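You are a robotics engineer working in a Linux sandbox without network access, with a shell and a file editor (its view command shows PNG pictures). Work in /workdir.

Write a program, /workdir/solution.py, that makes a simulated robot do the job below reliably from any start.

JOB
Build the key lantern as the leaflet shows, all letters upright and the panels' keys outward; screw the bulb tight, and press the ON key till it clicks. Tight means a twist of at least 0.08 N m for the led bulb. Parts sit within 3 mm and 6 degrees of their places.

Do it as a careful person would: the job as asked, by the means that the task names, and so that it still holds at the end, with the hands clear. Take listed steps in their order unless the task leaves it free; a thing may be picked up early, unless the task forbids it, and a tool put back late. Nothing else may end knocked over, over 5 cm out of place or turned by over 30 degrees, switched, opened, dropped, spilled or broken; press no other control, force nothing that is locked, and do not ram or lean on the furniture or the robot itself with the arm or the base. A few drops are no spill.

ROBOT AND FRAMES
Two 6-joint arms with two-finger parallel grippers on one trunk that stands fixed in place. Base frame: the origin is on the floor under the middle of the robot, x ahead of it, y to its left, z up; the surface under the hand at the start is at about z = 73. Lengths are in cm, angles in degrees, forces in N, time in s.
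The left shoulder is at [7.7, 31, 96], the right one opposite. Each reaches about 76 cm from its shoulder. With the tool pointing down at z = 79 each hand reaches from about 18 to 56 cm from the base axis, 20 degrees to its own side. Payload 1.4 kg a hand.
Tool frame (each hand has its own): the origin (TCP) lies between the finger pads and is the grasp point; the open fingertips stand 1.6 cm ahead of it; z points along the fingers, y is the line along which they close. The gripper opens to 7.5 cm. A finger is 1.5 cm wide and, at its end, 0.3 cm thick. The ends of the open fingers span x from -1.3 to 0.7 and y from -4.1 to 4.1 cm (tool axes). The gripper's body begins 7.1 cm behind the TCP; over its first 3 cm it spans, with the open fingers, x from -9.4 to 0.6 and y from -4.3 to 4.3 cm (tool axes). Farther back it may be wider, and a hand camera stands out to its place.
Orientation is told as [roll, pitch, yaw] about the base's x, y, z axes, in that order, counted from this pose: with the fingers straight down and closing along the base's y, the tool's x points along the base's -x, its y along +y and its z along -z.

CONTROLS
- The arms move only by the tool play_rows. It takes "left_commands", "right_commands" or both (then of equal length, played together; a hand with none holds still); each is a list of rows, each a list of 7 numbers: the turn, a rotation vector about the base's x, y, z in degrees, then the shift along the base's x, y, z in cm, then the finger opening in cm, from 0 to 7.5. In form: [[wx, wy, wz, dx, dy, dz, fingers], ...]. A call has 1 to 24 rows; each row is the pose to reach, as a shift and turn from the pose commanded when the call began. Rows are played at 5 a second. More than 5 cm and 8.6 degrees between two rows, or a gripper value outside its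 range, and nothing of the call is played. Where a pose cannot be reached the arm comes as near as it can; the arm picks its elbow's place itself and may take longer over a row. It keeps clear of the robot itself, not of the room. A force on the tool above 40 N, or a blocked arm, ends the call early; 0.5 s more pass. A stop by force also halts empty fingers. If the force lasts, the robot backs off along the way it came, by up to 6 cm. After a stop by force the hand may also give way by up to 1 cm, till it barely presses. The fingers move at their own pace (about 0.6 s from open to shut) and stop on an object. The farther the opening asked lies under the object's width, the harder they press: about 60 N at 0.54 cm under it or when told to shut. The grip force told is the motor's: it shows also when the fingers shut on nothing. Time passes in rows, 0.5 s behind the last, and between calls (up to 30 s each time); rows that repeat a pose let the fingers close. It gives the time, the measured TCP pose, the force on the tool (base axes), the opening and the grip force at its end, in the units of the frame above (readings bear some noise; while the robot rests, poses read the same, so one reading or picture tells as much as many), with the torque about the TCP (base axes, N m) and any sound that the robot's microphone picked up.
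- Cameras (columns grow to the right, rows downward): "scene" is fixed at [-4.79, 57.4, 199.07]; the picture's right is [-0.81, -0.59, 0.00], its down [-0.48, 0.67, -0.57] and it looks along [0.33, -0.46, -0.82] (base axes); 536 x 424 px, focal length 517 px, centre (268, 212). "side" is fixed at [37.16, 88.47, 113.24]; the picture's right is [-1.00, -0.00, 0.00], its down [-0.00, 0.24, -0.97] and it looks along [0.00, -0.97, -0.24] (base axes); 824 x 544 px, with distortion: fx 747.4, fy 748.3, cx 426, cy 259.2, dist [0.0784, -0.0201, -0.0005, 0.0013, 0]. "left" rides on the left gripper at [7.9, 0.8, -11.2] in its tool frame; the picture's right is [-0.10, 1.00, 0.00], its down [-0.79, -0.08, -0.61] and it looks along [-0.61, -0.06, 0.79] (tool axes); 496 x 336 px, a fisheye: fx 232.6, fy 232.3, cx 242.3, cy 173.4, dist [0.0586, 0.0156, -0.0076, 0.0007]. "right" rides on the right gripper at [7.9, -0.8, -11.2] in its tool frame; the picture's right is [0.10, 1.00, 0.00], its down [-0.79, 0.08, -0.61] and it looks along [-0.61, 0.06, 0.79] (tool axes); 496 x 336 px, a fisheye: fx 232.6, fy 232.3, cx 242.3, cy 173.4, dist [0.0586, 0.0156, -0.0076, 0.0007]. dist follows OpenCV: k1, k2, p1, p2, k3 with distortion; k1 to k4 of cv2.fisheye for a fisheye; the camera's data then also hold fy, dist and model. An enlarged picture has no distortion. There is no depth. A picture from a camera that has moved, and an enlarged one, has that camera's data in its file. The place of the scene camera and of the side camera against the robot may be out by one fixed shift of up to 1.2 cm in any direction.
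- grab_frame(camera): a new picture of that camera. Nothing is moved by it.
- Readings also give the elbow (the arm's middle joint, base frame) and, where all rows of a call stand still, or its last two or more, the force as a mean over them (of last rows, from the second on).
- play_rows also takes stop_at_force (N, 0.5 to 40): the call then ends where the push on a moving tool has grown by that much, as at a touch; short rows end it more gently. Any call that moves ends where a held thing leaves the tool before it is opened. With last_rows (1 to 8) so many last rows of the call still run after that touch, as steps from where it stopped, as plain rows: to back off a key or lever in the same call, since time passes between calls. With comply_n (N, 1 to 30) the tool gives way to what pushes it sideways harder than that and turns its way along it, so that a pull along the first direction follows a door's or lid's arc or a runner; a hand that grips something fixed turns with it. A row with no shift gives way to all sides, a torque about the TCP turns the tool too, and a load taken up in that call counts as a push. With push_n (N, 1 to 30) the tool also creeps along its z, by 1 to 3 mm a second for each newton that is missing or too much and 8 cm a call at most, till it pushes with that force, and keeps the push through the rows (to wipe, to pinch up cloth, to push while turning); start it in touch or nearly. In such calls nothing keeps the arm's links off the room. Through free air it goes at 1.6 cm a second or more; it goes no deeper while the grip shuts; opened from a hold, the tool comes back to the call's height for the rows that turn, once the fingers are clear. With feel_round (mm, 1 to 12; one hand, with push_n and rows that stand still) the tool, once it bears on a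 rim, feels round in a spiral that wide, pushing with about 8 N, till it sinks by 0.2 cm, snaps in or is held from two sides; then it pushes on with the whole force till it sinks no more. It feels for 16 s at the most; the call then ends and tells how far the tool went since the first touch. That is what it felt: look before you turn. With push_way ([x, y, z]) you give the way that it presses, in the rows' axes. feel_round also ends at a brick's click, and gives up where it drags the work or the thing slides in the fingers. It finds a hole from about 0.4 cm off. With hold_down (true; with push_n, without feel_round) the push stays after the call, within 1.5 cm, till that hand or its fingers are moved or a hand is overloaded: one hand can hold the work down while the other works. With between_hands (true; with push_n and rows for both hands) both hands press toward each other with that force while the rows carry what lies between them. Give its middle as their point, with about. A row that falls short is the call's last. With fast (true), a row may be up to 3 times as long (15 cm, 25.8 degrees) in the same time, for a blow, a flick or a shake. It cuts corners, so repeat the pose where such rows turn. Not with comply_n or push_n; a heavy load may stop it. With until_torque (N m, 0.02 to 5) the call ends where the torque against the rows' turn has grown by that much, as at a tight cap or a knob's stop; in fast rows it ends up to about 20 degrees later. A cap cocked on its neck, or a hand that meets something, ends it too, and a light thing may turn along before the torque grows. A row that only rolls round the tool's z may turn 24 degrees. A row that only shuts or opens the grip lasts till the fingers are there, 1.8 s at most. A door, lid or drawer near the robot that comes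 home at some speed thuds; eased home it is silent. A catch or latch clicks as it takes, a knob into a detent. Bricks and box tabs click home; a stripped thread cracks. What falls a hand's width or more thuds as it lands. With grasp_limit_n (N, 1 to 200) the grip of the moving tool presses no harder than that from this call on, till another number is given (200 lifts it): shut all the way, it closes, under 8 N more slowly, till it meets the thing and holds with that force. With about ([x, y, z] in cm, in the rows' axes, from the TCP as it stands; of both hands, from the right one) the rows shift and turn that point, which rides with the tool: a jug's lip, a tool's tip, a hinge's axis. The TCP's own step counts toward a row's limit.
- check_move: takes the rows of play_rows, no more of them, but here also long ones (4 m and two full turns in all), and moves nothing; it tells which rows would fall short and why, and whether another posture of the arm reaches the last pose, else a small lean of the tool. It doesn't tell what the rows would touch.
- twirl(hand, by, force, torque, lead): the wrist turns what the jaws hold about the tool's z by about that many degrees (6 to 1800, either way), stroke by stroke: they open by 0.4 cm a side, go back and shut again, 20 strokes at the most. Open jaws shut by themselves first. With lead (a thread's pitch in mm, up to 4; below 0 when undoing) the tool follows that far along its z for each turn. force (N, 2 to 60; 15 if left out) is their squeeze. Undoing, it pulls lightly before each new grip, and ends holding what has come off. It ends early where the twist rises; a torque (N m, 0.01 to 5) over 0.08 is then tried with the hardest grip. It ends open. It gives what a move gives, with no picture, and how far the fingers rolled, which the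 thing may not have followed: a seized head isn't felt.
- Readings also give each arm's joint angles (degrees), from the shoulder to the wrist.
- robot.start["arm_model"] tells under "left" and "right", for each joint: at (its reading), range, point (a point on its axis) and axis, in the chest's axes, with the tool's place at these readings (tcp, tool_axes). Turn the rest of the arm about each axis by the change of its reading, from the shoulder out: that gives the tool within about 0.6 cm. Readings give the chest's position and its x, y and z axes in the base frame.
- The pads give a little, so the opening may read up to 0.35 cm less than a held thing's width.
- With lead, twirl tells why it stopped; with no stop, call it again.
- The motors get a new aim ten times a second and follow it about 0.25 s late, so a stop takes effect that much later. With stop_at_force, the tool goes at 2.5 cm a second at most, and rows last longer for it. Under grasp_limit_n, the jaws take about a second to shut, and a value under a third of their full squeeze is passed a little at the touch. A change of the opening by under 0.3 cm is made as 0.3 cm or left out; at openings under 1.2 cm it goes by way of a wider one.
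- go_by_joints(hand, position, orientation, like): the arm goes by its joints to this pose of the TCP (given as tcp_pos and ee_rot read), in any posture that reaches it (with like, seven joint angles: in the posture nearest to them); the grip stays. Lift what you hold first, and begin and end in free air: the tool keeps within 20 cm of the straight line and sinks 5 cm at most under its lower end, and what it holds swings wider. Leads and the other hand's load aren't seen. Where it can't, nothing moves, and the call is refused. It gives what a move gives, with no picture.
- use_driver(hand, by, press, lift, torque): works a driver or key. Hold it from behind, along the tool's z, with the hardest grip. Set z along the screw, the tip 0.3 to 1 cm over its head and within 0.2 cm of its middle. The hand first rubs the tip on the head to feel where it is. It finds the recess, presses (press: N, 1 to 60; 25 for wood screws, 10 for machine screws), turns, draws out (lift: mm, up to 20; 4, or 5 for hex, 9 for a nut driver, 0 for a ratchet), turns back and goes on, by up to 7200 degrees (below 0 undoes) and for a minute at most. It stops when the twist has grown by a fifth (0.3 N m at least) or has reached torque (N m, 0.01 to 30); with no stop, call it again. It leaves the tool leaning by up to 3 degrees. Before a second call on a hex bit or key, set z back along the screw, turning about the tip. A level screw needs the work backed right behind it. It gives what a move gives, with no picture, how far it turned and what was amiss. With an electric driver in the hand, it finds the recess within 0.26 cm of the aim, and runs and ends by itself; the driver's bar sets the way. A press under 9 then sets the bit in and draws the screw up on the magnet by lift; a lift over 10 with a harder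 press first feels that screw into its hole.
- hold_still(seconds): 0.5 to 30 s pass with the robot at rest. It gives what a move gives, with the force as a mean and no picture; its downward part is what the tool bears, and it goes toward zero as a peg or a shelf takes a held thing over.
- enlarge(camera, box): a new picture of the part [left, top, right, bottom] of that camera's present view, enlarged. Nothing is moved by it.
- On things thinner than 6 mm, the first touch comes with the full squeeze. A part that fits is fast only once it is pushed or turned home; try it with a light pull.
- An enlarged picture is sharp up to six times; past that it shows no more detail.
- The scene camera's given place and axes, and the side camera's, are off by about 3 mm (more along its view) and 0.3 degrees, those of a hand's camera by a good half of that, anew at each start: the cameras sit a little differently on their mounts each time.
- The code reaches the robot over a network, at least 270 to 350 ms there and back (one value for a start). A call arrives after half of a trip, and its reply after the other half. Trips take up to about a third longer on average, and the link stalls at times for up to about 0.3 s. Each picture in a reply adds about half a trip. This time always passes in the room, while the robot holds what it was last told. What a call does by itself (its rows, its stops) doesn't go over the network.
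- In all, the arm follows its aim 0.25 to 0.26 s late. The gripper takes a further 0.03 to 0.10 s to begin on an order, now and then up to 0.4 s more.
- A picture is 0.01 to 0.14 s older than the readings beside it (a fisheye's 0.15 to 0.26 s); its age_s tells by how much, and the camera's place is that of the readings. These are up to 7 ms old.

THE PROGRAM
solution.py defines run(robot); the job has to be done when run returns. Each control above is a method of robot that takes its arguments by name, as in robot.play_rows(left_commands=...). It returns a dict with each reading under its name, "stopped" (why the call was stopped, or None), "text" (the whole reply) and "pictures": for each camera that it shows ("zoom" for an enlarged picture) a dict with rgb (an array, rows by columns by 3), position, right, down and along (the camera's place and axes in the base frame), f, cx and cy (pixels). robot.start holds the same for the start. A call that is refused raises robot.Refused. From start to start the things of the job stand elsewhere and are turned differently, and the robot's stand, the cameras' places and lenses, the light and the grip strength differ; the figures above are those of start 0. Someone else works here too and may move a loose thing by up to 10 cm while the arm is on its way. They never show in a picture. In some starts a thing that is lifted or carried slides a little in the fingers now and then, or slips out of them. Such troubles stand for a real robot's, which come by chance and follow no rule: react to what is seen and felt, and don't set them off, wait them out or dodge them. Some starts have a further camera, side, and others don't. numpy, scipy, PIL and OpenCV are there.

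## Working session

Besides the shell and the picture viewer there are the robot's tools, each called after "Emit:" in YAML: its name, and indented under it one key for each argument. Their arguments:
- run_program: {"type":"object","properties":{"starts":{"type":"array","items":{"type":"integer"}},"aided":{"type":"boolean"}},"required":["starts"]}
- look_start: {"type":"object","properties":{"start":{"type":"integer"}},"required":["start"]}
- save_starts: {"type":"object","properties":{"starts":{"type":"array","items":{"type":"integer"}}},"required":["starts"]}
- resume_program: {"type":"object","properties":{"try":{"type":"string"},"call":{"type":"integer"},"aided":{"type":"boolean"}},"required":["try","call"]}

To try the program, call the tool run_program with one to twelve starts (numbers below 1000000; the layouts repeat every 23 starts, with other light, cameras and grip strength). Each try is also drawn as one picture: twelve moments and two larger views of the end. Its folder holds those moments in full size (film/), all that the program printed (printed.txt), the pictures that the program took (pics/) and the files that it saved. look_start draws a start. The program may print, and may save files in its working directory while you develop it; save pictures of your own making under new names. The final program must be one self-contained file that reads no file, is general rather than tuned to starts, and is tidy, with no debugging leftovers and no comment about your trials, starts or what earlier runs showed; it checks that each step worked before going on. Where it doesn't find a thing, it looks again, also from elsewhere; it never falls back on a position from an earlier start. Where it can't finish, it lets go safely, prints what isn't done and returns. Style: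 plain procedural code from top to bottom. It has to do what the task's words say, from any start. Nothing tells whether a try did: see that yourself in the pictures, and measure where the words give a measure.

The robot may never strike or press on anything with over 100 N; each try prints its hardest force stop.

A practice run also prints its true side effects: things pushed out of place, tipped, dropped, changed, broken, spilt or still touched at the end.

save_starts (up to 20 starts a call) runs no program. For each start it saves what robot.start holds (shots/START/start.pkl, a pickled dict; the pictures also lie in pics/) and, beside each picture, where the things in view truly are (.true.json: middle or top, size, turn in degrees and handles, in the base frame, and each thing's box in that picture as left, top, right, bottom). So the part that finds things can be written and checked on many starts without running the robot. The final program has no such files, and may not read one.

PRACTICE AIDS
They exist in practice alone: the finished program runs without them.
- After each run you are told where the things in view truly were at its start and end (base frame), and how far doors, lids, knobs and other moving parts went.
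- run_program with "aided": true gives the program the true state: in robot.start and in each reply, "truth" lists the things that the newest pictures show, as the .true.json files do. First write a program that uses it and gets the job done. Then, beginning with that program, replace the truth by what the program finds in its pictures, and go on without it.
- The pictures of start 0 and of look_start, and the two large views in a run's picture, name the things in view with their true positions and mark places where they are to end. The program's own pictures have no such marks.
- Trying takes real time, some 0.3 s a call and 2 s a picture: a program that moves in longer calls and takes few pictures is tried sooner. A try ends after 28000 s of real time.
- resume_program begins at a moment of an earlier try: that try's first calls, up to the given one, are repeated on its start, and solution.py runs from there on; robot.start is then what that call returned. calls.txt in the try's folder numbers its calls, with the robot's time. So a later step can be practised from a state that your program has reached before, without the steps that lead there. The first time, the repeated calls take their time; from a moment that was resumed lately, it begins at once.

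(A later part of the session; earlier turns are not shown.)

```bash
cd /workdir; cat src/9[05]*
```

```text
# ---------------------------------------------------------------- taking and putting

# For each part: the height over its seat at which it first meets something, the height under which it is
# surely guided, and the force that pushes it home.
FITS = {"keycap": (0.5, 0.25, 2), "bulb": (0.5, 0.3, 2), "tube": (0.8, 0.4, 5), "post": (2.0, 1.55, 6),
        "panel": (12.35, 10.8, 3), "frame": (1.15, 0.6, 6), "roof": (0.7, 0.35, 3)}
THREAD, PITCH = 0.9, 0.3  # how far the bulb screws down, and how far in one turn


def glance(hand, name):
    """Measures a thing that stands still, and those round it, from where the hand is. Returns the quality."""
    view = photograph(hand, middle_of(name), size_of(name) + 3)
    review(view, name)
    quality = refit(view, name, 0.4, 0.05)
    if name == "keycap":
        read_letters(view)
    return quality


def gripping(hand, name):
    """Whether the fingers stand as far apart as a thing is wide. A panel may also be held across all its keys."""
    widths = [GRIPS[kind(name)].width] + [7.3] * (name in PANELS)
    return any(max(width - 0.5, 0.2) < world.arms[hand].width < width + 0.3 for width in widths)


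def check_hold(hand, name):
    """Measures how a thing sits in the fingers, where it may slide. Tells whether it and the plinth were made out."""
    if not gripping(hand, name):
        raise Trouble(f"the {name} is not in the fingers")
    view = photograph(hand, (middle_of(name) + where(name)[:3, 3]) / 2, size_of(name) + 5)
    utmost = (0.4, 15, 0.5) if kind(name) in ("keycap", "post", "panel") else 15  # the pads keep flat sides in line
    quality = refit(view, name, (0.2, 0.8, 0.3), (0.08, 0.01, 0.08), where(hand), utmost)
    return "plinth" in review(view) and quality > 0.45


def foot_of(name):
    """Points round the lowest part of a thing."""
    points = carry(where(name), skin(np.array(SHAPES[name]["bounds"]) + (0, 0, 0, 0.1, 0.1, 0.1, 0)))
    return points[points[:, 2] < points[:, 2].min() + 1.5]


def foot_doubt(name):
    """How unsure the place of a thing's foot over the plinth is, and the level direction in which it is surest."""
    moves = (adjoint(shift(*-foot_of(name).mean(0))) @ (sensitivity(name) - sensitivity("plinth")))[3:5]
    doubts, ways = np.linalg.eigh(moves @ world.covariance @ moves.T)
    return np.sqrt(doubts[1]), np.r_[ways[:, 0], 0]


def second_look(hand, name):
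    """Measures with the other hand's camera how a thing hangs over the plinth. Tells whether the plinth is in its place."""
    other, found = OTHER[hand], True
    angle, length = (8, 0.1) if name == "bulb" else ((1, 5, 2), (0.4, 0.05, 0.4))
    loosen(name, angle, length, where(hand))
    check_hold(hand, name)
    for look in range(3):
        doubt, way = foot_doubt(name)
        report("doubt", name, None, [doubt, *way[:2]])
        if look and doubt < 0.1 or not found:
            break
        target = (middle_of(name) + foot_of(name).mean(0)) / 2
        try:
            go_and_view(other, target, 19 + size_of(name), np.outer((1, -1), way) + (0, 0, 0.7), foot_of(name))
        except Trouble:
            break
        view = photograph(other, target, 7 + size_of(name))
        found, before = "plinth" in review(view), snapshot()
        swings = where(hand) @ shift(z=0.5) @ turn(y=range(-45, 46, 15)) @ shift(z=-0.5) @ world.poses[name]
        quality, evidence = match(view, [name])
        near = snapshot() if quality > 0.5 else before
        restore(before)
        result = recognise(view, name, swings, angle, length, hand)
        report("swings", name, view, [quality, evidence, *result])
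        if result[0] < 0.55 or result[1] < 1.1 * evidence + 1.5:
            restore(near)
        report("second", name, view, [*(world.poses[name] @ inverse(before[0][name]))[:3, 3], *turn_of(world.poses[name] @ inverse(before[0][name]))])
    park(other)
    return found


def tool_for(name, pose):
    """The tool's pose that has a held thing at a pose."""
    return pose @ inverse(world.poses[name])


def go_to(hand, tool, opening=None):
    joints, margin = reach(hand, tool)
    if margin < 0:
        raise Trouble(f"the {hand} arm cannot reach")
    if not children(OTHER[hand]):
        park(OTHER[hand])
    travel(hand, joints, opening)


def close_on(name, plan, force):
    """Closes the fingers on a thing, which turns into line with them."""
    hand = plan.hand
    fingers(hand, 0, force)
    off = inverse(where(name) @ plan.tool) @ where(hand)
    report("closed", name, None, [world.arms[hand].width, *off[:3, 3], *turn_of(off)])
    if not gripping(hand, name):
        fingers(hand, plan.opening)
        lift(hand, RISES[kind(name)][0], plan.along)
        raise Trouble(f"the fingers missed the {name}")
    if world.parents[name] not in HANDS:
        world.notes["origin"] = world.parents[name], world.poses[name]
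    world.notes.update(askew=plan.askew, tried=[])
    held = plan.held @ shift(off[0, 3], 0, off[2, 3]) @ turn(y=turn_of(off)[1])
    assume(name, hand, inverse(held), (0.7, 2, 1.5), (0.15, 0.05, 0.15), where(hand))


def grip(name, plan, force):
    """Comes to a thing as planned and grips it."""
    hand, above = plan.hand, RISES[kind(name)][0]
    world.notes["tried"].append(where(name) @ plan.tool)
    go_to(hand, backed(where(name) @ plan.tool, above, plan.along), plan.opening)
    look_round(hand, name)
    for height in (0.6 * above, 0):
        before = where(name)
        shown = in_sight(hand, carry(before, skin(SHAPES[name]["bounds"])), skip=[name]).mean() > 0.4
        gone = glance(hand, name) < 0.5 and shown
        if gone or name != "bulb" and norm(turn_of(inverse(before) @ where(name))[:2 + (name != "tube")]) > 8:
            raise Trouble(f"the {name} is not as it was")
        settle(hand, backed(where(name) @ plan.tool, height, plan.along))
    if norm((where(name) @ plan.tool - where(hand))[:3, 3]) > 0.9:
        lift(hand, above, plan.along)
        raise Trouble(f"the {hand} hand does not get to the {name}")
    close_on(name, plan, force)


def take(name, plan):
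    """Grips a thing as planned and lifts it, out of its seat if it is in one."""
    above, rise = RISES[kind(name)]
    if world.parents[name] == "plinth":
        above = max(above, rise - misfit(name, SEATS[kind(name)][0])[2, 3])
    grip(name, plan, GRIPS[kind(name)].force)
    lift(plan.hand, above + 2 * plan.along)
    check_hold(plan.hand, name)


def let_go(hand, name, parent, pose, angle, length):
    """Opens the fingers and lifts the hand off a thing, which settles into about a pose on a parent."""
    grips = GRIPS[kind(name)]
    fingers(hand, max(grips.width, world.arms[hand].width) + 2 * grips.gaps[-1])
    assume(name, parent, pose, angle, length)
    lift(hand, RISES[kind(name)][0])


def lower(hand, name, pose):
    """Brings a held thing down until it stands at a pose."""
    go_to(hand, tool_for(name, shift(z=RISES[kind(name)][0]) @ pose))
    look_round(hand, name)
    check_hold(hand, name)
    settle(hand, tool_for(name, shift(z=0.7) @ pose))
    straight(hand, tool_for(name, shift(z=-0.15) @ pose), 0.3)


def put_down(hand, name, pose, settled, parent=None):
    """Sets a held thing down and looks how it has come to rest."""
    lower(hand, name, where(parent) @ pose)
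    let_go(hand, name, parent, settled, (0.1, 0.1, 2) if name == "plinth" else 4, (0.3, 0.3, 0.05))
    examine(name)


def regrip(hand, name, held):
    """Stands a panel on the table, lets the loosened fingers turn to another grip while they steady it, and lifts it."""
    poses = stopovers(name, STOPS["panel"][0], hand, held[None])[0]
    turning = between(inverse(world.poses[name]), held, np.linspace(0, 1, 4))
    costs = settings(name, hand, poses, turning, RISES["panel"][0], obstacles(None, [name])).sum(1)
    if not np.isfinite(costs).any():
        raise Trouble(f"no place to change the grip on the {name}")
    pose = poses[costs.argmin()]
    report("regrip", name, None, [*pose[:3, 3], yaw_of(pose), costs.min(), *tilt_of(turning[[0, -1]] @ DOWN)])
    lower(hand, name, pose)
    fingers(hand, 1.3)
    assume(name, None, shift(*where(name)[:2, 3], pose[2, 3]) @ turn(z=yaw_of(where(name))), 1, 0.2)
    straight(hand, where(name) @ held)
    close_on(name, taking(hand, held, held, 2), GRIPS["panel"].force)
    lift(hand, RISES["panel"][0])
    check_hold(hand, name)


def read_grooves(view, name):
    """Turns a held post's believed pose by its stripes, and then maybe end for end. Returns how clear both are."""
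    stripes = np.array([stripe(view, name, quarter) for quarter in QUARTERS])
    stripes -= np.roll(stripes, 2)
    scores = np.minimum(stripes, np.roll(stripes, -1))
    poses = where(name) @ QUARTERS[scores.argmax()] @ LIKENESSES["post"][[0, 7]]
    return min(scores.max(), recognise(view, name, poses, 4, 0.4, world.parents[name])[2])


def show(hand, name):
    """Holds a panel's front or two faces of a post before the other hand's camera, until it is clear which way round it is."""
    other, sides = OTHER[hand], np.array([(0, -1, 0)]) if name in PANELS else unit(square(1, 0))
    for _ in range(5):
        tools = camera_tools(other, (0, 0, 5.5), 24, sides, 0.25, 400)
        ways = unit((tools @ world.poses[CAMERAS[other]])[:, :3, 3] - (0, 0, 5.5))
        blocked = (ways @ inverse(world.poses[name])[:3, 2] < -0.3) | (name in POSTS) & (np.abs(ways[:, :2]).min(1) < 0.5)
        tool, best = meeting(hand, name, tools, np.where(blocked, np.inf, 0), 7.5)
        go_to(hand, tool)
        go_to(other, where(name) @ tools[best], 7.5)
        view, saved = photograph(other, middle_of(name), size_of(name) + 3), snapshot()
        quality, _, lead = recognise(view, name, where(name) @ LIKENESSES[kind(name)], 4, 0.4, hand)
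        report("show", name, view, [quality, lead, *[stripe(view, name, quarter) for quarter in QUARTERS]])
        if quality < 0.55:
            restore(saved)
        elif (lead if name in PANELS else read_grooves(view, name)) > 4:
            return
    raise Trouble(f"cannot make out how the {name} is held")


def hand_over(hand, name, goals):
    """Passes a post or panel to the other hand, in a grip that takes it to a goal, or else in one to pass it back."""
    other, grips, spares = OTHER[hand], GRIPS[kind(name)], RESCUES[kind(name)]
    if world.arms[hand].width < 7:  # a panel that is held across its keys has been seen from the front
        show(hand, name)
    straight_on = np.flatnonzero((norm(spares.tools - spares.poses, axis=(1, 2)) < 0.01) & (spares.openings < 7))
    held, opening = np.r_[grips.poses, spares.poses[straight_on]], grips.width + 2.2
    costs = grips.costs + finishings(name, other, goals, grips.poses, obstacles(None, [name])).min(0)
    tool, best = meeting(hand, name, held, np.r_[costs, 120 + spares.costs[straight_on]], opening)
    go_to(hand, tool)
    check_hold(hand, name)
    grip(name, taking(other, held[best], held[best], opening, best >= len(costs), True), grips.force)
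    fingers(hand, world.arms[hand].width + 2.2)
    lift(hand, 4.5, True)
    park(hand)
    check_hold(other, name)


def misfit(name, seat):
    """A thing's pose against a seat, in the plinth's axes about the seat."""
    centre = shift(*seat[:3, 3])
    return inverse(where("plinth") @ centre) @ where(name) @ inverse(seat) @ centre


def offsets(name, seat):
    """How far the lowest points of a thing lie from their places in a seat, in the plinth's axes."""
    points = skin(SHAPES[name]["bounds"])
    points = points[carry(seat, points)[:, 2] < carry(seat, points)[:, 2].min() + 0.1]
    return carry(inverse(where("plinth")) @ where(name), points) - carry(seat, points)


def seat_of(name, seats):
    """The seat that a thing sits in, if any."""
    for seat in seats if known(name) and world.parents[name] == "plinth" else ():
        off, angles = offsets(name, seat), turn_of(misfit(name, seat))
        if name in ("bulb", "tube"):
            off, angles = misfit(name, seat)[None, :3, 3], tilt_of(misfit(name, seat))
            off[:, 2] -= np.clip(off[:, 2], -THREAD * (name == "bulb"), 0)
        if norm(off.mean(0)[:2]) < 0.45 and np.abs(off[:, 2]).max() < 0.33 and norm(angles) < 5 + 10 * (name == "bulb"):
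            return seat
    return None


def note(tag, name, seat):
    m = offsets(name, seat)
    report(tag, name, None, [*m.mean(0)[:2], m[:, 2].max(), *turn_of(misfit(name, seat))])


def bear(hand, name, seat, heights, down, aside=(0, 0)):
    """Leads a held thing through heights over its seat, while it pushes down and aside. Returns the height it has."""
    poses = where("plinth") @ shift(z=heights) @ seat
    path, margin = reach(hand, tool_for(name, poses))
    if margin.min() < 0:
        raise Trouble(f"the {hand} arm cannot reach")
    forces = np.c_[np.broadcast_to(aside, (len(path), 2)), -np.broadcast_to(down, len(path))] @ where("plinth")[:3, :3].T
    pushes = [give(hand, path[-1], force, poses[-1][:3, 3]) for force in forces]
    play(hand, aims_for(hand, path) + bearing(hand, path[-1]) + pushes)
    if not gripping(hand, name):
        raise Trouble(f"the {name} is not in the fingers")
    return offsets(name, seat)[:, 2].max()


def enter(hand, name, seat, stray):
    """Brings a held thing from above into the mouth of its seat, aiming a little astray. Tells whether it got in."""
    first, guided, _ = FITS[kind(name)]
    aim = shift(*random.normal(size=2) * stray) @ seat
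    for height in (0.8, 0.5):
        if not check_hold(hand, name) and not stray:
            return False
        settle(hand, tool_for(name, where("plinth") @ shift(z=first + height) @ aim), 0.12)
    note("hover", name, seat)
    heights = np.r_[np.linspace(first + 0.35, guided - 0.2, 5 + int(4 * (first - guided))), np.full(3, guided - 0.2)]
    height = bear(hand, name, aim, heights, np.r_[np.zeros(len(heights) - 4), 0.3, 0.7, 1, 1])
    note("landed", name, seat)
    for tries in range(3):
        renew_slack(hand, np.full(6, 6))
        check_hold(hand, name)
        off = offsets(name, seat)
        note("seen", name, seat)
        if height < guided - 0.2 or off[:, 2].max() < guided:
            return norm(off[:, :2], axis=1).max() < 0.8
        if tries == 2 or height > guided + 1.1 or name == "bulb":
            return False
        nudges = np.outer((0.4, 0.7, 1, 1.3, 1.6, 1.8, 1, 0, 0), -unit(off.mean(0)[:2]))
        height = bear(hand, name, seat, np.full(len(nudges), guided - 0.2), 1.0, nudges)
        note("nudged", name, seat)


def rocking(force, count):
    """Level forces that circle twice, growing and fading."""
    turns = np.linspace(0, 4 * np.pi, count)
    return force * np.sin(turns / 4)[:, None] * np.c_[np.cos(turns), np.sin(turns)]


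def sink(hand, name, seat):
    """Pushes a held thing down its seat, rocking it where it sticks. Tells whether it got home."""
    force, height, sticking = FITS[kind(name)][2], offsets(name, seat)[:, 2].max(), 0
    while sticking < 3:
        goal = max(height - 2.8, 0)
        if sticking:
            height = bear(hand, name, seat, np.full(17, goal), force, rocking(1.2, 17))
        else:
            heights = np.r_[np.linspace(height, goal, 2 + int(1.5 * height - 1.5 * goal)), np.full(4 * (goal == 0), goal)]
            height = bear(hand, name, seat, heights, np.where(heights > 0, 0.7, force))
        note("sunk", name, seat)
        if goal == 0 and height < 0.3:
            relax(hand)
            return height > -0.55
        sticking = sticking + 1 if height > goal + 1 or goal == 0 else 0
    return False


def insert(hand, name, seat):
    """Lowers a held thing into a seat, pushes it home and lets go."""
    go_to(hand, tool_for(name, where("plinth") @ shift(z=RISES[kind(name)][1]) @ seat))
    lowest = None
    for attempt in range(6):
        if (attempt % 2 or attempt == 0 and name in PANELS or name == "bulb") and not second_look(hand, name):
            if lowest is not None:  # the thing has caught in its seat, and the plinth hangs on it
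                straight(hand, lowest, 0.5)
                let_go(hand, name, "plinth", seat, 0.7, 0.08)
            raise Trouble("the plinth is not as it was")
        try:
            if enter(hand, name, seat, 0.03 * attempt) and sink(hand, name, seat):
                return let_go(hand, name, "plinth", seat, 0.7, 0.08)
        finally:
            if name in children(hand) and gripping(hand, name):
                height = offsets(name, seat)[:, 2].min()
                lowest = where(hand) if height < FITS[kind(name)][1] + 0.1 else None
                lift(hand, max(RISES[kind(name)][1] - height, 0))
    raise Trouble(f"the {name} does not go into its place")


def deliver(hand, name, seats, direct):
    """Takes a held thing into the easiest of some seats, or on the way there to a stopover or the other hand."""
    held, goals, scene = inverse(world.poses[name])[None], where("plinth") @ seats, obstacles(None, [name])
    costs = finishings(name, hand, goals, held, scene)[:, 0] + (0 if direct and not world.notes["askew"] else np.inf)
    report("onward", name, None, costs.min().round())
    if name in RACKED and direct and np.isinf(costs.min()):
        return hand_over(hand, name, goals)
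    for _ in range(4 if np.isinf(costs.min()) else int(costs.min() > 60 and name in LOOSE)):
        poses, settled, (totals,) = detours(name, goals, scene, [(hand, held, 0)])
        if totals.min(initial=np.inf) < costs.min():
            report("stopover", name, None, [*poses[totals.argmin(), :3, 3], totals.min()])
            return put_down(hand, name, poses[totals.argmin()], settled[totals.argmin()])
    if not np.isfinite(costs.min()):
        raise Trouble(f"the {hand} hand finds no place for the {name}")
    if name in PANELS:
        changes = regrips(name, hand, goals, scene)[int(held[0, 1, 1] > 0), costs.argmin()]
        if np.isclose(changes.min(), costs.min()):
            regrip(hand, name, GRIPS["panel"].poses[changes.argmin()])
    insert(hand, name, seats[costs.argmin()])


def move(name, seats, direct=True):
    """Moves a thing once: into a seat, or to a stopover on the way there. Returns the hand that did it."""
    if world.parents[name] not in HANDS:
        take(name, plan_pick(name, where("plinth") @ seats, direct))
    hand = world.parents[name]
    deliver(hand, name, seats, direct)
    return hand


def put_back(hand, name):
    """Sets a held thing down where it was taken."""
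    parent, pose = world.notes["origin"]
    put_down(hand, name, pose, pose, parent)


# ---------------------------------------------------------------- the snap and the screw

def press_key():
    """Grips the ON key from above where the arm is stiffest, and presses it harder and harder until it clicks."""
    tools, scene, options = where("keycap") @ PRESSES, obstacles(None, ["keycap"]), []
    for hand in HANDS:
        for held, joints, cost in zip(PRESSES, reach(hand, tools)[0], efforts(hand, tools, 2.5, 3.15, scene)):
            sag = give(hand, joints, np.array([0, 0, 1]), middle_of("keycap"))
            options.append((cost + 5 * sag ** 2 @ STIFFNESS, taking(hand, held, held, 3.15)))
    plan = min(options, key=lambda option: option[0])[1]
    report("press", None, None, (plan.hand, round(tilt_of(plan.tool @ DOWN))))
    grip("keycap", plan, 200)
    seat = inverse(where("plinth")) @ where("keycap")
    for force in (12, 18, 23, 27, 0, 15, 22, 28):
        forces = np.r_[np.linspace(max(force - 6, 0), force, 4), np.full(9, force)]
        bear(plan.hand, "keycap", seat, np.zeros(13), forces, rocking(1.5, 13))
        clicked = "snap" in world.notes["heard"] or "click" in world.notes["heard"]
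        report("pressed", None, None, (force, clicked, world.notes["reply"][plan.hand + "_force"], world.notes["reply"]["stopped"]))
        if clicked:
            break
    relax(plan.hand)
    let_go(plan.hand, "keycap", "plinth", seat @ shift(z=-0.05), 0.7, 0.1)
    glance(plan.hand, "keycap")
    note("pressed", "keycap", SEATS["keycap"][0])
    if not clicked:
        raise Trouble("the ON key has not clicked")


def turning_tools(height, angles, pitch=PITCH):
    """Upright grips on the bulb, turned clockwise by some angles and down its thread."""
    heights = height - pitch * (angles - angles[0]) / 360
    return where("plinth") @ SEATS["bulb"][0] @ shift(z=heights) @ turn(z=-angles) @ DOWN @ shift(z=-0.3)


def longest_stroke():
    """The hand that can turn the bulb farthest in one go, and the angles of that stroke."""
    angles, scene, strokes = np.arange(0, 720, 8), obstacles(None, ["bulb"]), []
    for hand in HANDS:
        easy = efforts(hand, turning_tools(-THREAD, angles, 0), 4, 5.2, scene) < 25
        strokes += [(hand, angles[first:first + np.argmin(np.r_[easy[first:first + 24], False])]) for first in range(45)]
    hand, angles = max(strokes, key=lambda stroke: len(stroke[1]))
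    if len(angles) < 6:
        raise Trouble("no hand can turn the bulb")
    return hand, angles


def twist(hand, height, angles):
    """Turns the gripped bulb. Returns the torque at the end, or infinity where a torque stopped the turn."""
    path = reach(hand, turning_tools(height, angles))[0]
    push = give(hand, path[-1], np.array([0, 0, -2]), where(hand)[:3, 3])
    aims = aims_for(hand, np.r_[path[1:], path[-1:], path[-1:]]) + push
    return np.inf if play(hand, aims, until_torque=0.25) else world.notes["reply"][f"{hand}_torque"][2]


def screw_bulb():
    """Screws the bulb down stroke by stroke, until it is low and resists a further turn."""
    hand, angles = longest_stroke()
    go_to(hand, turning_tools(3.5, angles)[0], 5.2)
    heights = []
    for _ in range(2500 // (angles[-1] - angles[0])):
        loosen("plinth", (0, 0, 1), (0.1, 0.1, 0))
        loosen("bulb", 0.2, (0.03, 0.03, 0.15))
        if glance(hand, "bulb") < 0.5 or seat_of("bulb", SEATS["bulb"]) is None:
            raise Trouble("the bulb is not in its socket")
        heights.append(misfit("bulb", SEATS["bulb"][0])[2, 3])
        if len(heights) * (angles[-1] - angles[0]) > 900 and heights[-1] > -0.15:
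            break
        settle(hand, turning_tools(heights[-1], angles)[0])
        fingers(hand, 0, 16)
        if not gripping(hand, "bulb"):
            break
        torque = twist(hand, heights[-1], angles[:-1])
        turned = np.interp(yaw_of(turning_tools(0, angles)[0] @ inverse(where(hand))) % 360, (0, 300, 360), (0, 300, 0))
        got, height = angles[0] + turned, heights[-1] - PITCH * turned / 360
        further = twist(hand, height, got + np.array([0, 4, 8, 10])) if torque > 0.12 else 0
        report("stroke", "bulb", None, [heights[-1], got - angles[0], torque, further])
        fingers(hand, 5.2)
        drive(hand, reach(hand, shift(z=0.3) @ turning_tools(heights[-1], angles[angles <= got][::-1], 0))[0])
        if further > 0.17 and height < 0.3 - THREAD:
            lift(hand, 4)
            return
    fingers(hand, 5.2)
    lift(hand, 4)
    raise Trouble("the bulb is not tight")

# ---------------------------------------------------------------- the job

FASTENINGS = {"keycap": press_key, "bulb": screw_bulb}


def clear_off(name):
    """Sets aside the loose things that lean on a thing, and then whatever keeps the hands from it."""
    scene = scene_of([(where(name), bounds) for bounds in SHAPES[name]["bounds"]])
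    for other in LOOSE:
        if other != name and known(other) and world.parents[other] is None and 3 < tilt_of(where(other)) % 90 < 87:
            points = carry(where(other), skin(SHAPES[other]["bounds"]))
            points = points[points[:, 2] > ground(points, name) + 0.5]
            if other != "bulb" and clearance(points, 0.0, scene) < 0.3:
                report("leans", other, None, name)
                persist(move, other, SEATS[other], False)
    for other in barriers(name):
        report("bars", other, None, name)
        persist(move, other, SEATS[kind(other)], False)


def recover(name, afresh):
    """After a mishap: looks for what a hand has lost, maybe puts a loose thing back, and looks anew at the step's things."""
    for hand in HANDS:
        for held in children(hand):
            if not gripping(hand, held):
                seats = [seat for seat in SEATS.get(kind(held), ()) if norm(offsets(held, seat)[:, :2], axis=1).max() < 1.2]
                assume(held, *(("plinth", seats[0]) if seats else world.notes["origin"]), 2, 0.2)
                examine(held)
            elif held in LOOSE and afresh:
                put_back(hand, held)
    for thing in dict.fromkeys([*world.notes["moved"][-1:], "plinth", name]):
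        if world.parents.get(thing) not in HANDS:
            examine(thing)


def persist(step, name, *arguments):
    """Tries a step until it has worked, and recovers from each mishap."""
    patience, mishaps = 10, 0
    while True:
        try:
            if mishaps:
                patience -= 3
                recover(name, mishaps % 2 == 0)
                patience += 2
            return step(name, *arguments)
        except Trouble:
            report("TROUBLE", name, None, str(sys.exc_info()[1]))
            if patience < 3:
                raise
            mishaps += 1


def at_site():
    off = inverse(world.notes.get("site", shift())) @ where("plinth")
    return norm(off[:3, 3]) < 1.5 and abs(yaw_of(off)) < 8


def place_plinth(name):
    """Moves the plinth to where the arms reach all its seats, unless it stands so already."""
    for _ in range(3):
        if world.parents[name] not in HANDS:
            if not at_site():
                world.notes["site"] = building_site()
            if at_site():
                return
            clear_off(name)
            take(name, plan_pick(name, world.notes["site"][None]))
        site = world.notes["site"]
        if free_places(name, shift(z=-TABLE) @ site[None], 0.3)[1][0]:
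            put_down(world.parents[name], name, site, site)
        else:
            put_back(world.parents[name], name)


def install(name, seats):
    """Brings a part into one of some seats by as many moves as it takes, and fastens it."""
    for _ in range(6):
        seat = seat_of(name, seats)
        if seat is not None:
            assume(name, "plinth", seat if name not in FASTENINGS else world.poses[name], 0.4, 0.05)
            FASTENINGS.get(name, lambda: None)()
            world.placed[name] = seat
            report("DONE", name)
            return
        if world.parents[name] not in HANDS:
            clear_off(name)
        hand = move(name, seats)
        if world.parents[name] == "plinth" and (glance(hand, name) < 0.5 or seat_of(name, seats) is None):
            examine(name)
        note("left", name, min(seats, key=lambda seat: np.abs(offsets(name, seat)).max()))
    raise Trouble(f"the {name} does not stay in its place")


def survey(_):
    """Finds all things, and looks closely how each lies."""
    find([*STANDING, *LOOSE])
    for name in ("plinth", *LOOSE):
        examine(name)
    read_posts()
    read_panels()


def build():
    fill_racks()
    persist(survey, "plinth")
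    report("SURVEYED")
    assemble()


def assemble():
    for names in (["keycap"], ["bulb"], ["tube"], POSTS, PANELS, ["frame"], ["roof"]):
        if "bulb" not in world.placed:
            persist(place_plinth, "plinth")
            report("DONE", "plinth")
        seats = SEATS[kind(names[0])]
        if len(names) > 1:
            allowed = seats_allowed(names)
            for row, name in enumerate(names):
                allowed[row] &= [name not in world.placed or np.allclose(seat, world.placed[name]) for seat in seats]
            order = least_pairing(direct_costs(names, where("plinth")[None])[0], allowed)[0]
        for row, name in enumerate(names):
            if name not in world.placed:
                persist(install, name, seats[[order[row]]] if len(names) > 1 else seats)


def withdraw(hand):
    """Sets down what a hand still holds, and takes the hand out of the way."""
    for tries_left in (2, 1, 0):
        try:
            for name in children(hand):
                if gripping(hand, name):
                    put_back(hand, name)
            return park(hand)
        except Trouble as trouble:
            if not tries_left:
                print(f"The {hand} hand is not clear: {trouble}.")


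def run(robot):
    wake_up(robot)
    try:
        build()
        print("The lantern is built, the bulb is tight and the ON key has clicked.")
    except Trouble as trouble:
        missing = [name for name in (*LOOSE, *POSTS, *PANELS) if name not in world.placed]
        print(f"Stopped: {trouble}. Not done: {', '.join(missing)}.")
    for hand in HANDS:
        withdraw(hand)
```

```bash
cd /workdir; cat src/[1-4]0*
```

```text
"""Builds the key lantern and presses its ON key.

Lengths are in cm and angles in degrees. A pose is a 4 x 4 matrix, and a twist is a small turn (radians)
and shift. The hand cameras match edge models of the parts. One Kalman filter holds the parts' poses and
the errors of the arms, so every picture also calibrates the arm that took it.
"""
import itertools
from types import SimpleNamespace

import cv2
import numpy as np
from scipy.spatial import ConvexHull
from scipy.spatial.transform import Rotation

cv2.setNumThreads(1)
norm = np.linalg.norm
random = np.random.default_rng(0)
HANDS = ("left", "right")
OTHER = {"left": "right", "right": "left"}
TABLE = 73.0


class Trouble(Exception):
    """A step did not work."""


# ---------------------------------------------------------------- poses (all take arrays as well)

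def shift(x=0.0, y=0.0, z=0.0):
    steps = np.stack(np.broadcast_arrays(x, y, z), -1)
    poses = np.tile(np.eye(4), steps.shape[:-1] + (1, 1))
    poses[..., :3, 3] = steps
    return poses


def turn(x=0.0, y=0.0, z=0.0):
    vectors = np.radians(np.stack(np.broadcast_arrays(x, y, z), -1))
    poses = np.tile(np.eye(4), vectors.shape[:-1] + (1, 1))
    poses[..., :3, :3] = Rotation.from_rotvec(vectors.reshape(-1, 3)).as_matrix().reshape(vectors.shape + (3,))
    return poses


def turn_of(poses):
    """The rotation vectors of poses."""
    matrices = poses[..., :3, :3]
    return Rotation.from_matrix(matrices.reshape(-1, 3, 3)).as_rotvec(degrees=True).reshape(matrices.shape[:-1])


def inverse(poses):
    return np.linalg.inv(poses)


def products(*factors):
    """Every product of one pose from each factor."""
    result = np.eye(4)[None]
    for factor in factors:
        result = (result[:, None] @ np.reshape(factor, (1, -1, 4, 4))).reshape(-1, 4, 4)
    return result


def carry(poses, points):
    return np.asarray(points, float) @ np.swapaxes(poses[..., :3, :3], -1, -2) + poses[..., None, :3, 3]


def unit(vectors):
    return vectors / np.maximum(norm(vectors, axis=-1, keepdims=True), 1e-9)


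def twisted(twist):
    return shift(*twist[3:]) @ turn(*np.degrees(twist[:3]))


def adjoint(pose):
    """Maps a twist in the pose's own frame to the frame that the pose is given in."""
    axes = pose[:3, :3]
    return np.block([[axes, np.zeros((3, 3))], [np.cross(pose[:3, 3], axes.T).T, axes]])


def yaw_of(pose):
    return np.degrees(np.arctan2(pose[1, 0] - pose[0, 1], pose[0, 0] + pose[1, 1]))


def tilt_of(poses):
    return np.degrees(np.arccos(np.clip(poses[..., 2, 2], -1, 1)))


def between(start, end, shares):
    """Poses on the straight way from start to end."""
    shares = np.asarray(shares, float)
    poses = turn(*np.outer(turn_of(end @ inverse(start)), shares)) @ start
    poses[:, :3, 3] = start[:3, 3] + np.outer(shares, end[:3, 3] - start[:3, 3])
    return poses


QUARTERS = turn(z=[0, 90, 180, 270])
DOWN = turn(y=180)


# ---------------------------------------------------------------- shapes
# A shape holds lists of: lines (sharp edges), cones and balls (round outlines), hulls (what hides things),
# bounds (what a hand must not hit) and spots (points of a known colour).

def shape(*parts, **own):
    keys = ("lines", "cones", "balls", "hulls", "bounds", "spots")
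    return {key: [item for part in parts + (own,) for item in part.get(key, [])] for key in keys}


def oblong(width, depth, z, x=0.0, y=0.0):
    return np.array([[x + a * width / 2, y + b * depth / 2, z] for a, b in ((1, 1), (-1, 1), (-1, -1), (1, -1))])


def square(side, z, x=0.0, y=0.0):
    return oblong(side, side, z, x, y)


def circle(radius, z, x=0.0, y=0.0, count=24):
    angles = np.linspace(0, 2 * np.pi, count, endpoint=False)
    return np.c_[x + radius * np.cos(angles), y + radius * np.sin(angles), np.full(count, z)]


def wires(*rings):
    """The edges round each ring and from each ring to the next."""
    pairs = [(ring, np.roll(ring, 1, 0)) for ring in rings] + list(zip(rings, rings[1:]))
    return {"lines": [line for pair in pairs for line in np.stack(pair, 1)]}


def hull(*rings):
    return {"hulls": [np.unique(ConvexHull(np.concatenate(rings)).equations.round(6), axis=0)]}


def bound(*rings, rounded=False):
    low, high = np.concatenate(rings).min(0), np.concatenate(rings).max(0)
    half = (high - low) / 2
    return {"bounds": [np.r_[low + half, (0, 0, half[2], half[0]) if rounded else (*half, 0)]]}


def block(*rings):
    return shape(wires(*rings), hull(*rings), bound(*rings))


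def lathe(*profile, x=0.0, y=0.0, rims=True):
    """A convex turned body from (radius, z) pairs."""
    rings = [circle(radius, z, x, y) for radius, z in profile]
    return shape(*[wires(ring) for ring in rings if rims], hull(*rings), bound(*rings, rounded=True),
                 cones=[(x, y, *low, *high) for low, high in zip(profile, profile[1:])])


def spots(colour, weight, *points):
    return {"spots": [(colour, weight, np.concatenate(points))]}


def around(ring, count=3):
    """Points spread along a ring's sides."""
    return np.concatenate([ring + share * (np.roll(ring, 1, 0) - ring) for share in np.arange(count) / count])


def plinth_shape(width=14.0, depth=17.2, height=3.0, hole=1.06, bore=0.71, socket=1.3, socket_top=2.22,
                 collar=2.16, collar_top=0.8, chamfer=0.2, housing=1.5, housing_top=0.5, stem=0.5, stem_top=0.95):
    top = oblong(width, depth, 0, 0, -1.6)
    return shape(
        block(top - (0, 0, height), top), *[wires(square(hole, 0, x, y)) for x, y, _ in square(10, 0)],
        lathe((collar, 0), (collar, collar_top - chamfer), (collar - chamfer, collar_top)),
        lathe((socket, collar_top), (socket, socket_top)), wires(circle(bore, socket_top)),
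        block(square(housing, 0, *SWITCH), square(housing, housing_top, *SWITCH)),
        block(square(stem, housing_top, *SWITCH), square(stem, stem_top, *SWITCH)),
        spots("walnut", 0.7, around(oblong(12.5, 15.5, 0, 0, -1.6), 5), around(square(7, 0))),
        spots("white", 0.3, circle(1, socket_top, count=8)),
        spots("walnut", -0.5, around(oblong(17, 20.2, -1.5, 0, -1.6), 5)))


def board_shape(width=25.0, depth=24.0, height=0.9):
    return shape(block(oblong(width, depth, -height), oblong(width, depth, 0)),
                 spots("green", 1, around(oblong(23.5, 22.5, 0), 10)),
                 spots("green", -1, around(oblong(27, 26, 0), 10)))


def post_board_shape(length=21.0, width=2.8, height=2.1, y=8.73):
    rack = oblong(length, width, height, 0, y)
    return shape(board_shape(), block(rack * (1, 1, 0), rack), spots("green", -0.6, around(rack, 6)),
                 spots("green", 0.3, around(oblong(18, 3, 0, 0, 3), 5)))


def panel_board_shape(span=5.03, rail=0.74, length=18.9, height=3.0, x=7.5, y=-6.0, ring=1.6, bore=0.73, top=1.43):
    rails = [oblong(rail, length, height, -5 + side * span) for side in (-1, 1)]
    sheets = [oblong(7, 0, z, -5, row) for row in PANEL_ROWS for z in (9, 10.5)]
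    return shape(board_shape(), *[block(rail * (1, 1, 0), rail) for rail in rails],
                 lathe((ring, 0), (ring, top), x=x, y=y), wires(circle(bore, top, x, y)),
                 spots("yellow", 0.7, *sheets), spots("green", -0.3, circle(1.2, top, x, y, 8)))


def post_shape(side=1.8, height=11.2, groove=0.49, floor=0.37, peg=0.71, peg_top=12.33, tip=0.35, chamfer=0.19,
               tenon=1.0, tenon_end=-2.0):
    """The origin is at the foot of the body, and the grooves face +x and +y."""
    s, g, f = side / 2, groove / 2, floor
    section = np.array([(-s, -s, 0), (s, -s, 0), (s, -g, 0), (f, -g, 0), (f, g, 0), (s, g, 0), (s, s, 0),
                        (g, s, 0), (g, f, 0), (-g, f, 0), (-g, s, 0), (-s, s, 0)])
    pieces = [(-s, f, -s, f), (-s, s, -s, -g), (-s, -g, -s, s), (g, s, g, s)]
    return shape(
        wires(section, section + (0, 0, height)), bound(section, section + (0, 0, height)),
        *[hull(list(itertools.product(piece[:2], piece[2:], (0, height)))) for piece in pieces],
        block(square(peg, height), square(peg, peg_top - chamfer), square(tip, peg_top)),
        block(square(tenon - 2 * chamfer, tenon_end), square(tenon, tenon_end + chamfer), square(tenon, 0)),
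        spots("beech", 1, np.outer(np.arange(-1.7, 12.3, 0.8), (0, 0, 1)), *[square(1.1, z) for z in (0.5, 5.5, 10.7)]),
        spots("beech", -1, *[square(4.4, z) for z in (1, 5, 10)], np.outer((-3, -2.6, -2.3, 12.6, 12.9, 13.3), (0, 0, 1))))


def panel_shape(width=9.1, height=11.0, thick=0.41, pitch=1.92, row=1.71, key=1.745, face=1.325, rise=0.965):
    """The origin is at the middle of the lower edge, and the keys face -y."""
    def rim(beyond):
        return carry(turn(x=90), around(oblong(width + 2 * beyond, height + 2 * beyond, 0, 0, height / 2), 8))

    keys = [carry(shift((i - 1.5) * pitch, -thick / 2, row + j * pitch) @ turn(x=90), [square(key, 0), square(face, rise)])
            for i in range(4) for j in range(4)]
    return shape(block(oblong(width, thick, 0), oblong(width, thick, height)), bound(*np.concatenate(keys)),
                 *[shape(wires(*rings), hull(*rings)) for rings in keys],
                 spots("yellow", 1, rim(-0.3), oblong(6, 0, 9.5), oblong(2, 0, 9.5)), spots("yellow", -0.7, rim(0.4), rim(1)))


def frame_shape(side=12.6, height=1.18, window=7.2, hole=0.78):
    bar = oblong(side, (side - window) / 2, 0, 0, (side + window) / 4)
    bars = [carry(quarter, [bar, bar + (0, 0, height)]) for quarter in QUARTERS]
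    return shape(wires(square(side, 0), square(side, height)), wires(square(window, 0), square(window, height)),
                 *[wires(square(hole, height, x, y)) for x, y, _ in square(10, 0)],
                 *[shape(hull(*rings), bound(*rings)) for rings in bars],
                 spots("walnut", 1, around(square(11.5, height), 5), around(square(8.3, height), 4)),
                 spots("walnut", -0.5, around(square(4.5, 0.6))), spots("walnut", -0.5, around(square(15, 0.6), 5)))


def roof_shape(side=8.24, edge=0.34, top=7.63, height=0.67, plug=7.0, depth=0.7, stem=0.5, neck=1.5, knob=0.9, crown=2.6):
    """The origin is under the plate, where it rests on the frame."""
    return shape(block(square(side, 0), square(side, edge), square(top, height)),
                 block(square(plug, -depth), square(plug, 0)), lathe((stem, height), (stem, neck)),
                 lathe((knob, neck), (knob, crown - 0.2), (knob - 0.2, crown)),
                 spots("beech", 0.5, around(square(6.8, height), 4), around(square(4, height))),
                 spots("brass", 0.5, circle(0.5, 2, count=8)), spots("beech", -0.4, around(square(10, 0), 4)),
                 spots("brass", -0.5, circle(2, 1, count=8)))


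def tube_shape(outer=2.5, inner=2.2, height=8.0):
    """The origin is at the middle."""
    ends = (-height / 2, height / 2)
    return shape(lathe(*[(outer, z) for z in ends]), *[wires(circle(inner, z)) for z in ends],
                 spots("white", 1, *[circle(2.2, z, count=8) for z in (-3.6, -1.2, 1.2, 3.6)]),
                 spots("white", -0.8, *[circle(4.2, z, count=8) for z in (-5.2, 0, 5.2)]))


def bulb_shape(globe=1.75, waist=1.3, waist_z=-1.25, neck=0.72, neck_z=-2.48, base=0.66, base_z=-3.73, tip=0.3, end=-4.05):
    """The origin is at the middle of the globe, and the screw base points along -z."""
    rings = [circle(globe * np.cos(angle), globe * np.sin(angle), count=10) for angle in np.linspace(-1.2, 1.2, 5)]
    return shape(hull(*rings), bound(*rings, rounded=True), {"balls": [globe]},
                 lathe((neck, neck_z), (waist, waist_z), rims=False), wires(circle(neck, neck_z)),
                 lathe((tip, end), (base, base_z), (base, neck_z), rims=False), wires(circle(base, base_z)),
                 spots("white", 0.7, circle(1.2, 0, count=8), circle(0.5, 1.1, count=4)),
                 spots("white", 0.3, circle(0.3, -2.3, count=4)),
                 spots("white", -1, circle(3, 0, count=8), circle(1.5, 2.7, count=4), circle(2, -3, count=4)))


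def keycap_shape(side=1.75, waist=0.92, top=1.485, height=1.37, mouth=0.85, tall=0.643, o_x=-0.313, o_wide=0.617,
                 n_x=0.328, n_wide=0.516, pen=0.124):
    """The origin is at the middle of the underside, and the word ON stands upright along +y."""
    a, b, c = n_wide / 2, tall / 2, n_wide / 2 - pen
    letter_n = np.array([(-a, -b), (-c, -b), (-c, b - 0.2), (c, -b), (a, -b), (a, b), (c, b), (c, 0.2 - b), (-c, b), (-a, b)])
    letter_o = [circle(1, 0, count=12) * (o_wide / 2 - inset, b - inset, 0) + (o_x, 0, height) for inset in (0, pen)]
    return shape(block(square(side, 0), square(side, waist), square(top, height)), wires(square(mouth, 0)),
                 *[wires(ring) for ring in letter_o],
                 wires(np.c_[letter_n + (n_x, 0), np.full(10, height)]),
                 spots("red", 1, square(1.3, 0.2), square(1.1, 0.9), around(square(0.6, 0.5))),
                 spots("red", -1, circle(2, 0.7, count=8), square(2, -0.9), square(2, 2.3)))


def leaflet_shape(width=42.0, length=29.7):
    """The origin is at the middle of the lower edge, and the print faces -y."""
    sheet, low = oblong(width, 0.2, 0, 0, 0.1), [(x, 0, z) for x in (-1, 1) for z in (1, 3, 5, 7, 9)]
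    return shape(wires(np.r_[sheet[2:], sheet[:1:-1] + (0, 0, length)]), hull(sheet, sheet + (0, 0, length)),
                 bound(sheet, sheet + (0, 3, length)),
                 spots("white", 1, np.linspace((-20, 0, 0.6), (20, 0, 0.6), 14), np.multiply(low, (20.3, 1, 1))),
                 spots("white", -1, np.linspace((-20, -1, -0.5), (20, -1, -0.5), 14), np.multiply(low, (22, 1, 1))))


def hand_hulls(opening):
    """What the fingers and the palm hide, in the tool's frame."""
    x, z, thick = np.transpose([(0.75, 1.7, 0.4), (-0.55, 1.7, 0.4), (-1.4, 0.7, 0.6), (-4.8, -2.3, 1.9),
                                (0.75, -4.5, 2.8), (-7, -4.5, 2.8)])
    inner = np.full(len(x), opening / 2 - 0.12)
    sides = [hull(np.c_[x, side * inner, z], np.c_[x, side * (opening / 2 + thick), z]) for side in (-1, 1)]
    return shape(*sides, hull(*[oblong(10.4, max(opening + 5.8, 8.8), z, -4.4) for z in (-3.9, -14)]))["hulls"]


SWITCH = (0.0, -8.5)
PANEL_ROWS = (-8.1, -2.7, 2.7, 8.1)
POSTS = [f"post {number}" for number in range(1, 5)]
PANELS = [f"panel {number}" for number in range(1, 5)]
SHAPES = {"plinth": plinth_shape(), "post board": post_board_shape(), "panel board": panel_board_shape(),
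          "keycap": keycap_shape(), "bulb": bulb_shape(), "tube": tube_shape(), "frame": frame_shape(),
          "roof": roof_shape(), "leaflet": leaflet_shape(),
          **dict.fromkeys(POSTS, post_shape()), **dict.fromkeys(PANELS, panel_shape())}
SUPPORTS = ("plinth", "post board", "panel board")
STANDING = (*SUPPORTS, "leaflet")
LOOSE = ("keycap", "bulb", "tube", "frame", "roof")
RACKED = (*POSTS, *PANELS)

# The ways a thing can rest on a level top, and by how many degrees it may be tilted out of them.
RESTS = {"plinth": ([shift(z=3.2)], 0.1), "post board": ([shift(z=0.9)], 0.1), "panel board": ([shift(z=0.9)], 0.1),
         "leaflet": ([turn(x=-27)], 1), "frame": ([shift()], 3), "roof": ([shift(z=0.7), shift(z=2.2) @ turn(x=152)], 7),
         "keycap": ([shift(), shift(z=0.9) @ turn(x=90), shift(z=0.5) @ turn(x=35), shift(z=1.35) @ turn(x=180)], 9),
         "bulb": ([shift(z=1.75) @ turn(x=72), shift(z=4)], 12),
         "tube": ([shift(z=z) @ turn(x=tilt) for z, tilt in ((4, 0), (4.3, 30), (4, 60), (2.5, 90))], 10),
         **dict.fromkeys(POSTS, ([shift(z=0.9) @ turn(x=90)], 7)),
         **dict.fromkeys(PANELS, ([shift(z=0.2) @ turn(x=-90), shift(z=1.17) @ turn(x=90)], 6))}


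def kind(name):
    return name.rstrip(" 1234")


# ---------------------------------------------------------------- the arms' build (the right mirrors the left)

LOWEST = np.array([-148, -88, 2, -88, 2, -118.0])
HIGHEST = np.array([173, 118, 175, 88, 178, 118.0])
UPPER_ARM, FOREARM, WRIST, TOOL = 26.4, (24.5, 6.0), 7.4, np.array([4.4, 0, 16.63])
SHOULDER = np.array([6, 30, 96.0])
STIFFNESS = np.array([80, 80, 80, 10, 10, 10.0])  # N m per radian
MIRROR = {"left": np.eye(4), "right": np.diag([1.0, -1, 1, 1])}


def links(hand, joints):
    """The poses of upper arm, forearm, wrist and tool."""
    q = np.moveaxis(np.asarray(joints, float), -1, 0)
    upper = shift(*SHOULDER) @ turn(z=-q[0]) @ shift(2) @ turn(y=q[1])
    fore = upper @ shift(z=UPPER_ARM) @ turn(y=q[2] - 90)
    wrist = fore @ shift(FOREARM[0], 0, FOREARM[1]) @ turn(y=q[3] - 90)
    tool = wrist @ shift(z=-WRIST) @ turn(x=q[4] - 90) @ turn(z=q[5]) @ DOWN @ shift(*TOOL)
    return [MIRROR[hand] @ link @ MIRROR[hand] for link in (upper, fore, wrist, tool)]


def forward(hand, joints):
    return links(hand, joints)[-1]


def backward(hand, poses):
    """The joint angles for tool poses, and the room left before the arm is stretched (about in degrees)."""
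    poses = MIRROR[hand] @ poses @ MIRROR[hand]
    axes = poses[..., :3, :3]
    x, y, z = np.moveaxis(poses[..., :3, 3] - axes @ TOOL - SHOULDER, -1, 0)
    heading = np.arctan2(y, x)
    cos, sin = np.cos(heading)[..., None], np.sin(heading)[..., None]
    ahead, aside = cos * axes[..., 0, :] + sin * axes[..., 1, :], cos * axes[..., 1, :] - sin * axes[..., 0, :]
    pitch = np.arctan2(-ahead[..., 2], -axes[..., 2, 2])
    out, up = np.hypot(x, y) - 2 + WRIST * np.sin(pitch), z + WRIST * np.cos(pitch)
    reach, fore = np.hypot(out, up), np.hypot(*FOREARM)
    bend = np.arccos(np.clip((reach ** 2 - UPPER_ARM ** 2 - fore ** 2) / (2 * UPPER_ARM * fore), -1, 1))
    shoulder = np.arctan2(out, up) - np.arctan2(fore * np.sin(bend), UPPER_ARM + fore * np.cos(bend))
    elbow = bend + np.arctan2(FOREARM[1], FOREARM[0])
    joints = [-heading, shoulder, elbow, pitch + np.pi - shoulder - elbow, np.arccos(np.clip(-aside[..., 2], -1, 1)),
              np.arctan2(-aside[..., 0], aside[..., 1])]
    return np.degrees(np.stack(joints, -1)), 6 * (UPPER_ARM + fore - reach)


def jacobian(hand, joints):
    """The tool's twist in the base frame, about the base's origin, per degree of each joint."""
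    poses = forward(hand, joints + np.r_[np.zeros((1, 6)), 0.001 * np.eye(6)])
    steps = poses[1:] @ inverse(poses[0])
    return np.c_[np.radians(turn_of(steps)), steps[:, :3, 3]].T / 0.001


def gravity(joints):
    """How the arm's weight loads each joint, roughly."""
    upper, fore, wrist = np.sin(np.radians(np.cumsum(joints[..., 1:4], -1) - (0, 13.8, 0))).T
    loads = np.zeros(np.shape(joints))
    loads[..., 3] = 0.15 * wrist * np.sin(np.radians(joints[..., 4]))
    loads[..., 2] = loads[..., 3] + 0.45 * fore
    loads[..., 1] = loads[..., 2] + 0.8 * upper
    return loads


# Balls that fill the left arm, as (x, y, z, radius) in the frame of their link.
FINGER_BALLS = np.array([(x, radius, z, radius) for z, radius, row in (
    (1.42, 0.18, (-0.28, 0.1, 0.48)), (0.8, 0.28, (-0.85, -0.25, 0.38)), (0, 0.38, (-1.5, -0.6, 0.28)),
    (-1, 0.6, (-2.3, -1.1, 0.05)), (-2.2, 0.87, (-3.3, -1.8, -0.2)), (-3.6, 1.15, (-5.5, -3, -0.5)),
    (-5, 1.35, (-8.2, -5.7, -3.2, -0.7))) for x in row])
LINK_BALLS = [np.array(balls, float) for balls in (
    [(0, 0, z, 5) for z in (12, 19, 26)],
    [(x, 0, 6, 4.5) for x in (4, 10, 16)] + [(21, 0, 3, 4.5)],
    [(0, 0, 0, 4.5), (0, 0, -7.4, 4), (4.5, 0, -7.4, 3.4), (7, 0, -7.4, 3.4), (0, 0, -4, 4)],
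    [(x, y, -6.6, 1.35) for x in (-8.2, -5.7, -3.2, -0.7) for y in (-3.1, -1, 1, 3.1)]
    + [(-4.4, 0, -10, 3.3), (-4.4, 0, -13, 3.3), (-8.3, 0, -9, 1.8), (9, 0.9, -12.5, 2.4)]
    + [(x, 0.3 + x / 15, -12.3, 1.2) for x in np.arange(-0.5, 7, 1.5)])]


def hand_balls(opening):
    return np.concatenate(LINK_BALLS[3:] + [(FINGER_BALLS + (0, opening / 2, 0, 0)) * (1, side, 1, 1) for side in (-1, 1)])

# ---------------------------------------------------------------- what the robot believes
# Each node has a pose on its parent (None is the room, and a hand's name its tool). The filter's state holds
# a twist for each node and, for each arm, the errors of its joints (offset, sag under weight, slack) and
# a shift of the whole arm.

CAMERAS = {hand: f"{hand} camera" for hand in HANDS}
SLOTS = {hand: slice(21 * i, 21 * i + 21) for i, hand in enumerate(HANDS)}
SLOTS.update({name: slice(42 + 6 * i, 48 + 6 * i) for i, name in enumerate([*CAMERAS.values(), *SHAPES])})
SIZE = 42 + 6 * (len(SLOTS) - 2)
SLACK = np.array([0.17, 0.16, 0.16, 0.26, 0.24, 0.24])
BACKLASH = np.array([0.12, 0.08, 0.04, 0.02, 0.09, 0.07])

world = SimpleNamespace(robot=None, poses={}, parents={}, errors={}, covariance=None, arms={}, placed={}, notes={})


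def joint_error(hand, joints):
    """What the true joint angles have over their readings, backlash aside."""
    offset, sag, slack = world.errors[hand][:18].reshape(3, 6)
    return offset + sag * gravity(joints) + slack


def joints_now(hand):
    arm = world.arms[hand]
    return arm.read + joint_error(hand, arm.read) - arm.side * BACKLASH


def base_of(hand):
    return shift(*world.errors[hand][18:])


def tool_at(hand, joints):
    return base_of(hand) @ forward(hand, joints)


def where(name):
    """The pose of a node or a tool in the base frame."""
    if name is None:
        return np.eye(4)
    if name in HANDS:
        return tool_at(name, joints_now(name))
    return where(world.parents[name]) @ world.poses[name]


def sensitivity(name):
    """How the filter's state moves a node, as a twist in the base frame."""
    if name is not None and name not in HANDS:
        matrix = sensitivity(world.parents[name])
        matrix[:, SLOTS[name]] = adjoint(where(name))
        return matrix
    matrix = np.zeros((6, SIZE))
    if name in HANDS:
        moves = adjoint(base_of(name)) @ jacobian(name, joints_now(name))
        matrix[:, SLOTS[name]] = np.c_[moves, moves * gravity(world.arms[name].read), moves, np.eye(6)[:, 3:]]
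    return matrix


def relative_sensitivity(name, other):
    """How the filter's state moves a node against another, as a twist in the node's own frame."""
    return adjoint(inverse(where(name))) @ (sensitivity(name) - sensitivity(other))


def correct(change):
    for hand in HANDS:
        world.errors[hand] = world.errors[hand] + change[SLOTS[hand]]
    for name in world.poses:
        world.poses[name] = world.poses[name] @ twisted(change[SLOTS[name]])


def observe(rows, misfit, noise):
    """Updates the filter with a linear measurement."""
    gain = world.covariance @ rows.T @ np.linalg.inv(rows @ world.covariance @ rows.T + np.diag(np.square(noise)))
    world.covariance = world.covariance - gain @ rows @ world.covariance
    correct(gain @ misfit)


def loosen(name, angle, length, frame=None):
    """Adds doubt to a node's pose, about the axes of a frame (by default the base's axes at the node)."""
    pose = where(name)
    to_own = adjoint(inverse(pose) @ (shift(*pose[:3, 3]) if frame is None else frame))
    spread = np.r_[np.radians(angle) * np.ones(3), length * np.ones(3)]
    world.covariance[SLOTS[name], SLOTS[name]] += to_own * spread ** 2 @ to_own.T


def assume(name, parent, pose, angle, length, frame=None):
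    """Starts a node afresh at a pose on its parent."""
    world.parents[name], world.poses[name] = parent, pose
    world.covariance[SLOTS[name], :] = world.covariance[:, SLOTS[name]] = 0
    loosen(name, angle, length, frame)


def forget(name):
    world.poses.pop(name, None)
    world.parents.pop(name, None)


def children(name):
    return [child for child in world.poses if world.parents[child] == name and child in SHAPES]


def known(name):
    return name is None or name in HANDS or name in world.poses and known(world.parents[name])


def things():
    return [name for name in SHAPES if known(name)]


def middle_of(name):
    bounds = np.array(SHAPES[name]["bounds"])
    return carry(where(name), [(bounds[:, :3] + bounds[:, 3:6]).max(0) / 2 + (bounds[:, :3] - bounds[:, 3:6]).min(0) / 2])[0]


def size_of(name):
    """The radius of a ball round a thing."""
    return norm(carry(where(name), skin(SHAPES[name]["bounds"])) - middle_of(name), axis=1).max()


def snapshot():
    return dict(world.poses), dict(world.parents), dict(world.errors), world.covariance.copy()


def restore(saved):
    world.poses, world.parents, world.errors, world.covariance = (item.copy() for item in saved)


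def renew_slack(hand, travel):
    """A joint that has travelled takes up its slack anew."""
    kept = np.exp(-travel / 12)
    world.errors[hand] = world.errors[hand] * np.r_[np.ones(12), kept, np.ones(3)]
    scale, index = np.ones(SIZE), np.arange(SIZE)[SLOTS[hand]][12:18]
    scale[index] = kept
    world.covariance *= np.outer(scale, scale)
    world.covariance[index, index] += (1 - kept ** 2) * SLACK ** 2
```

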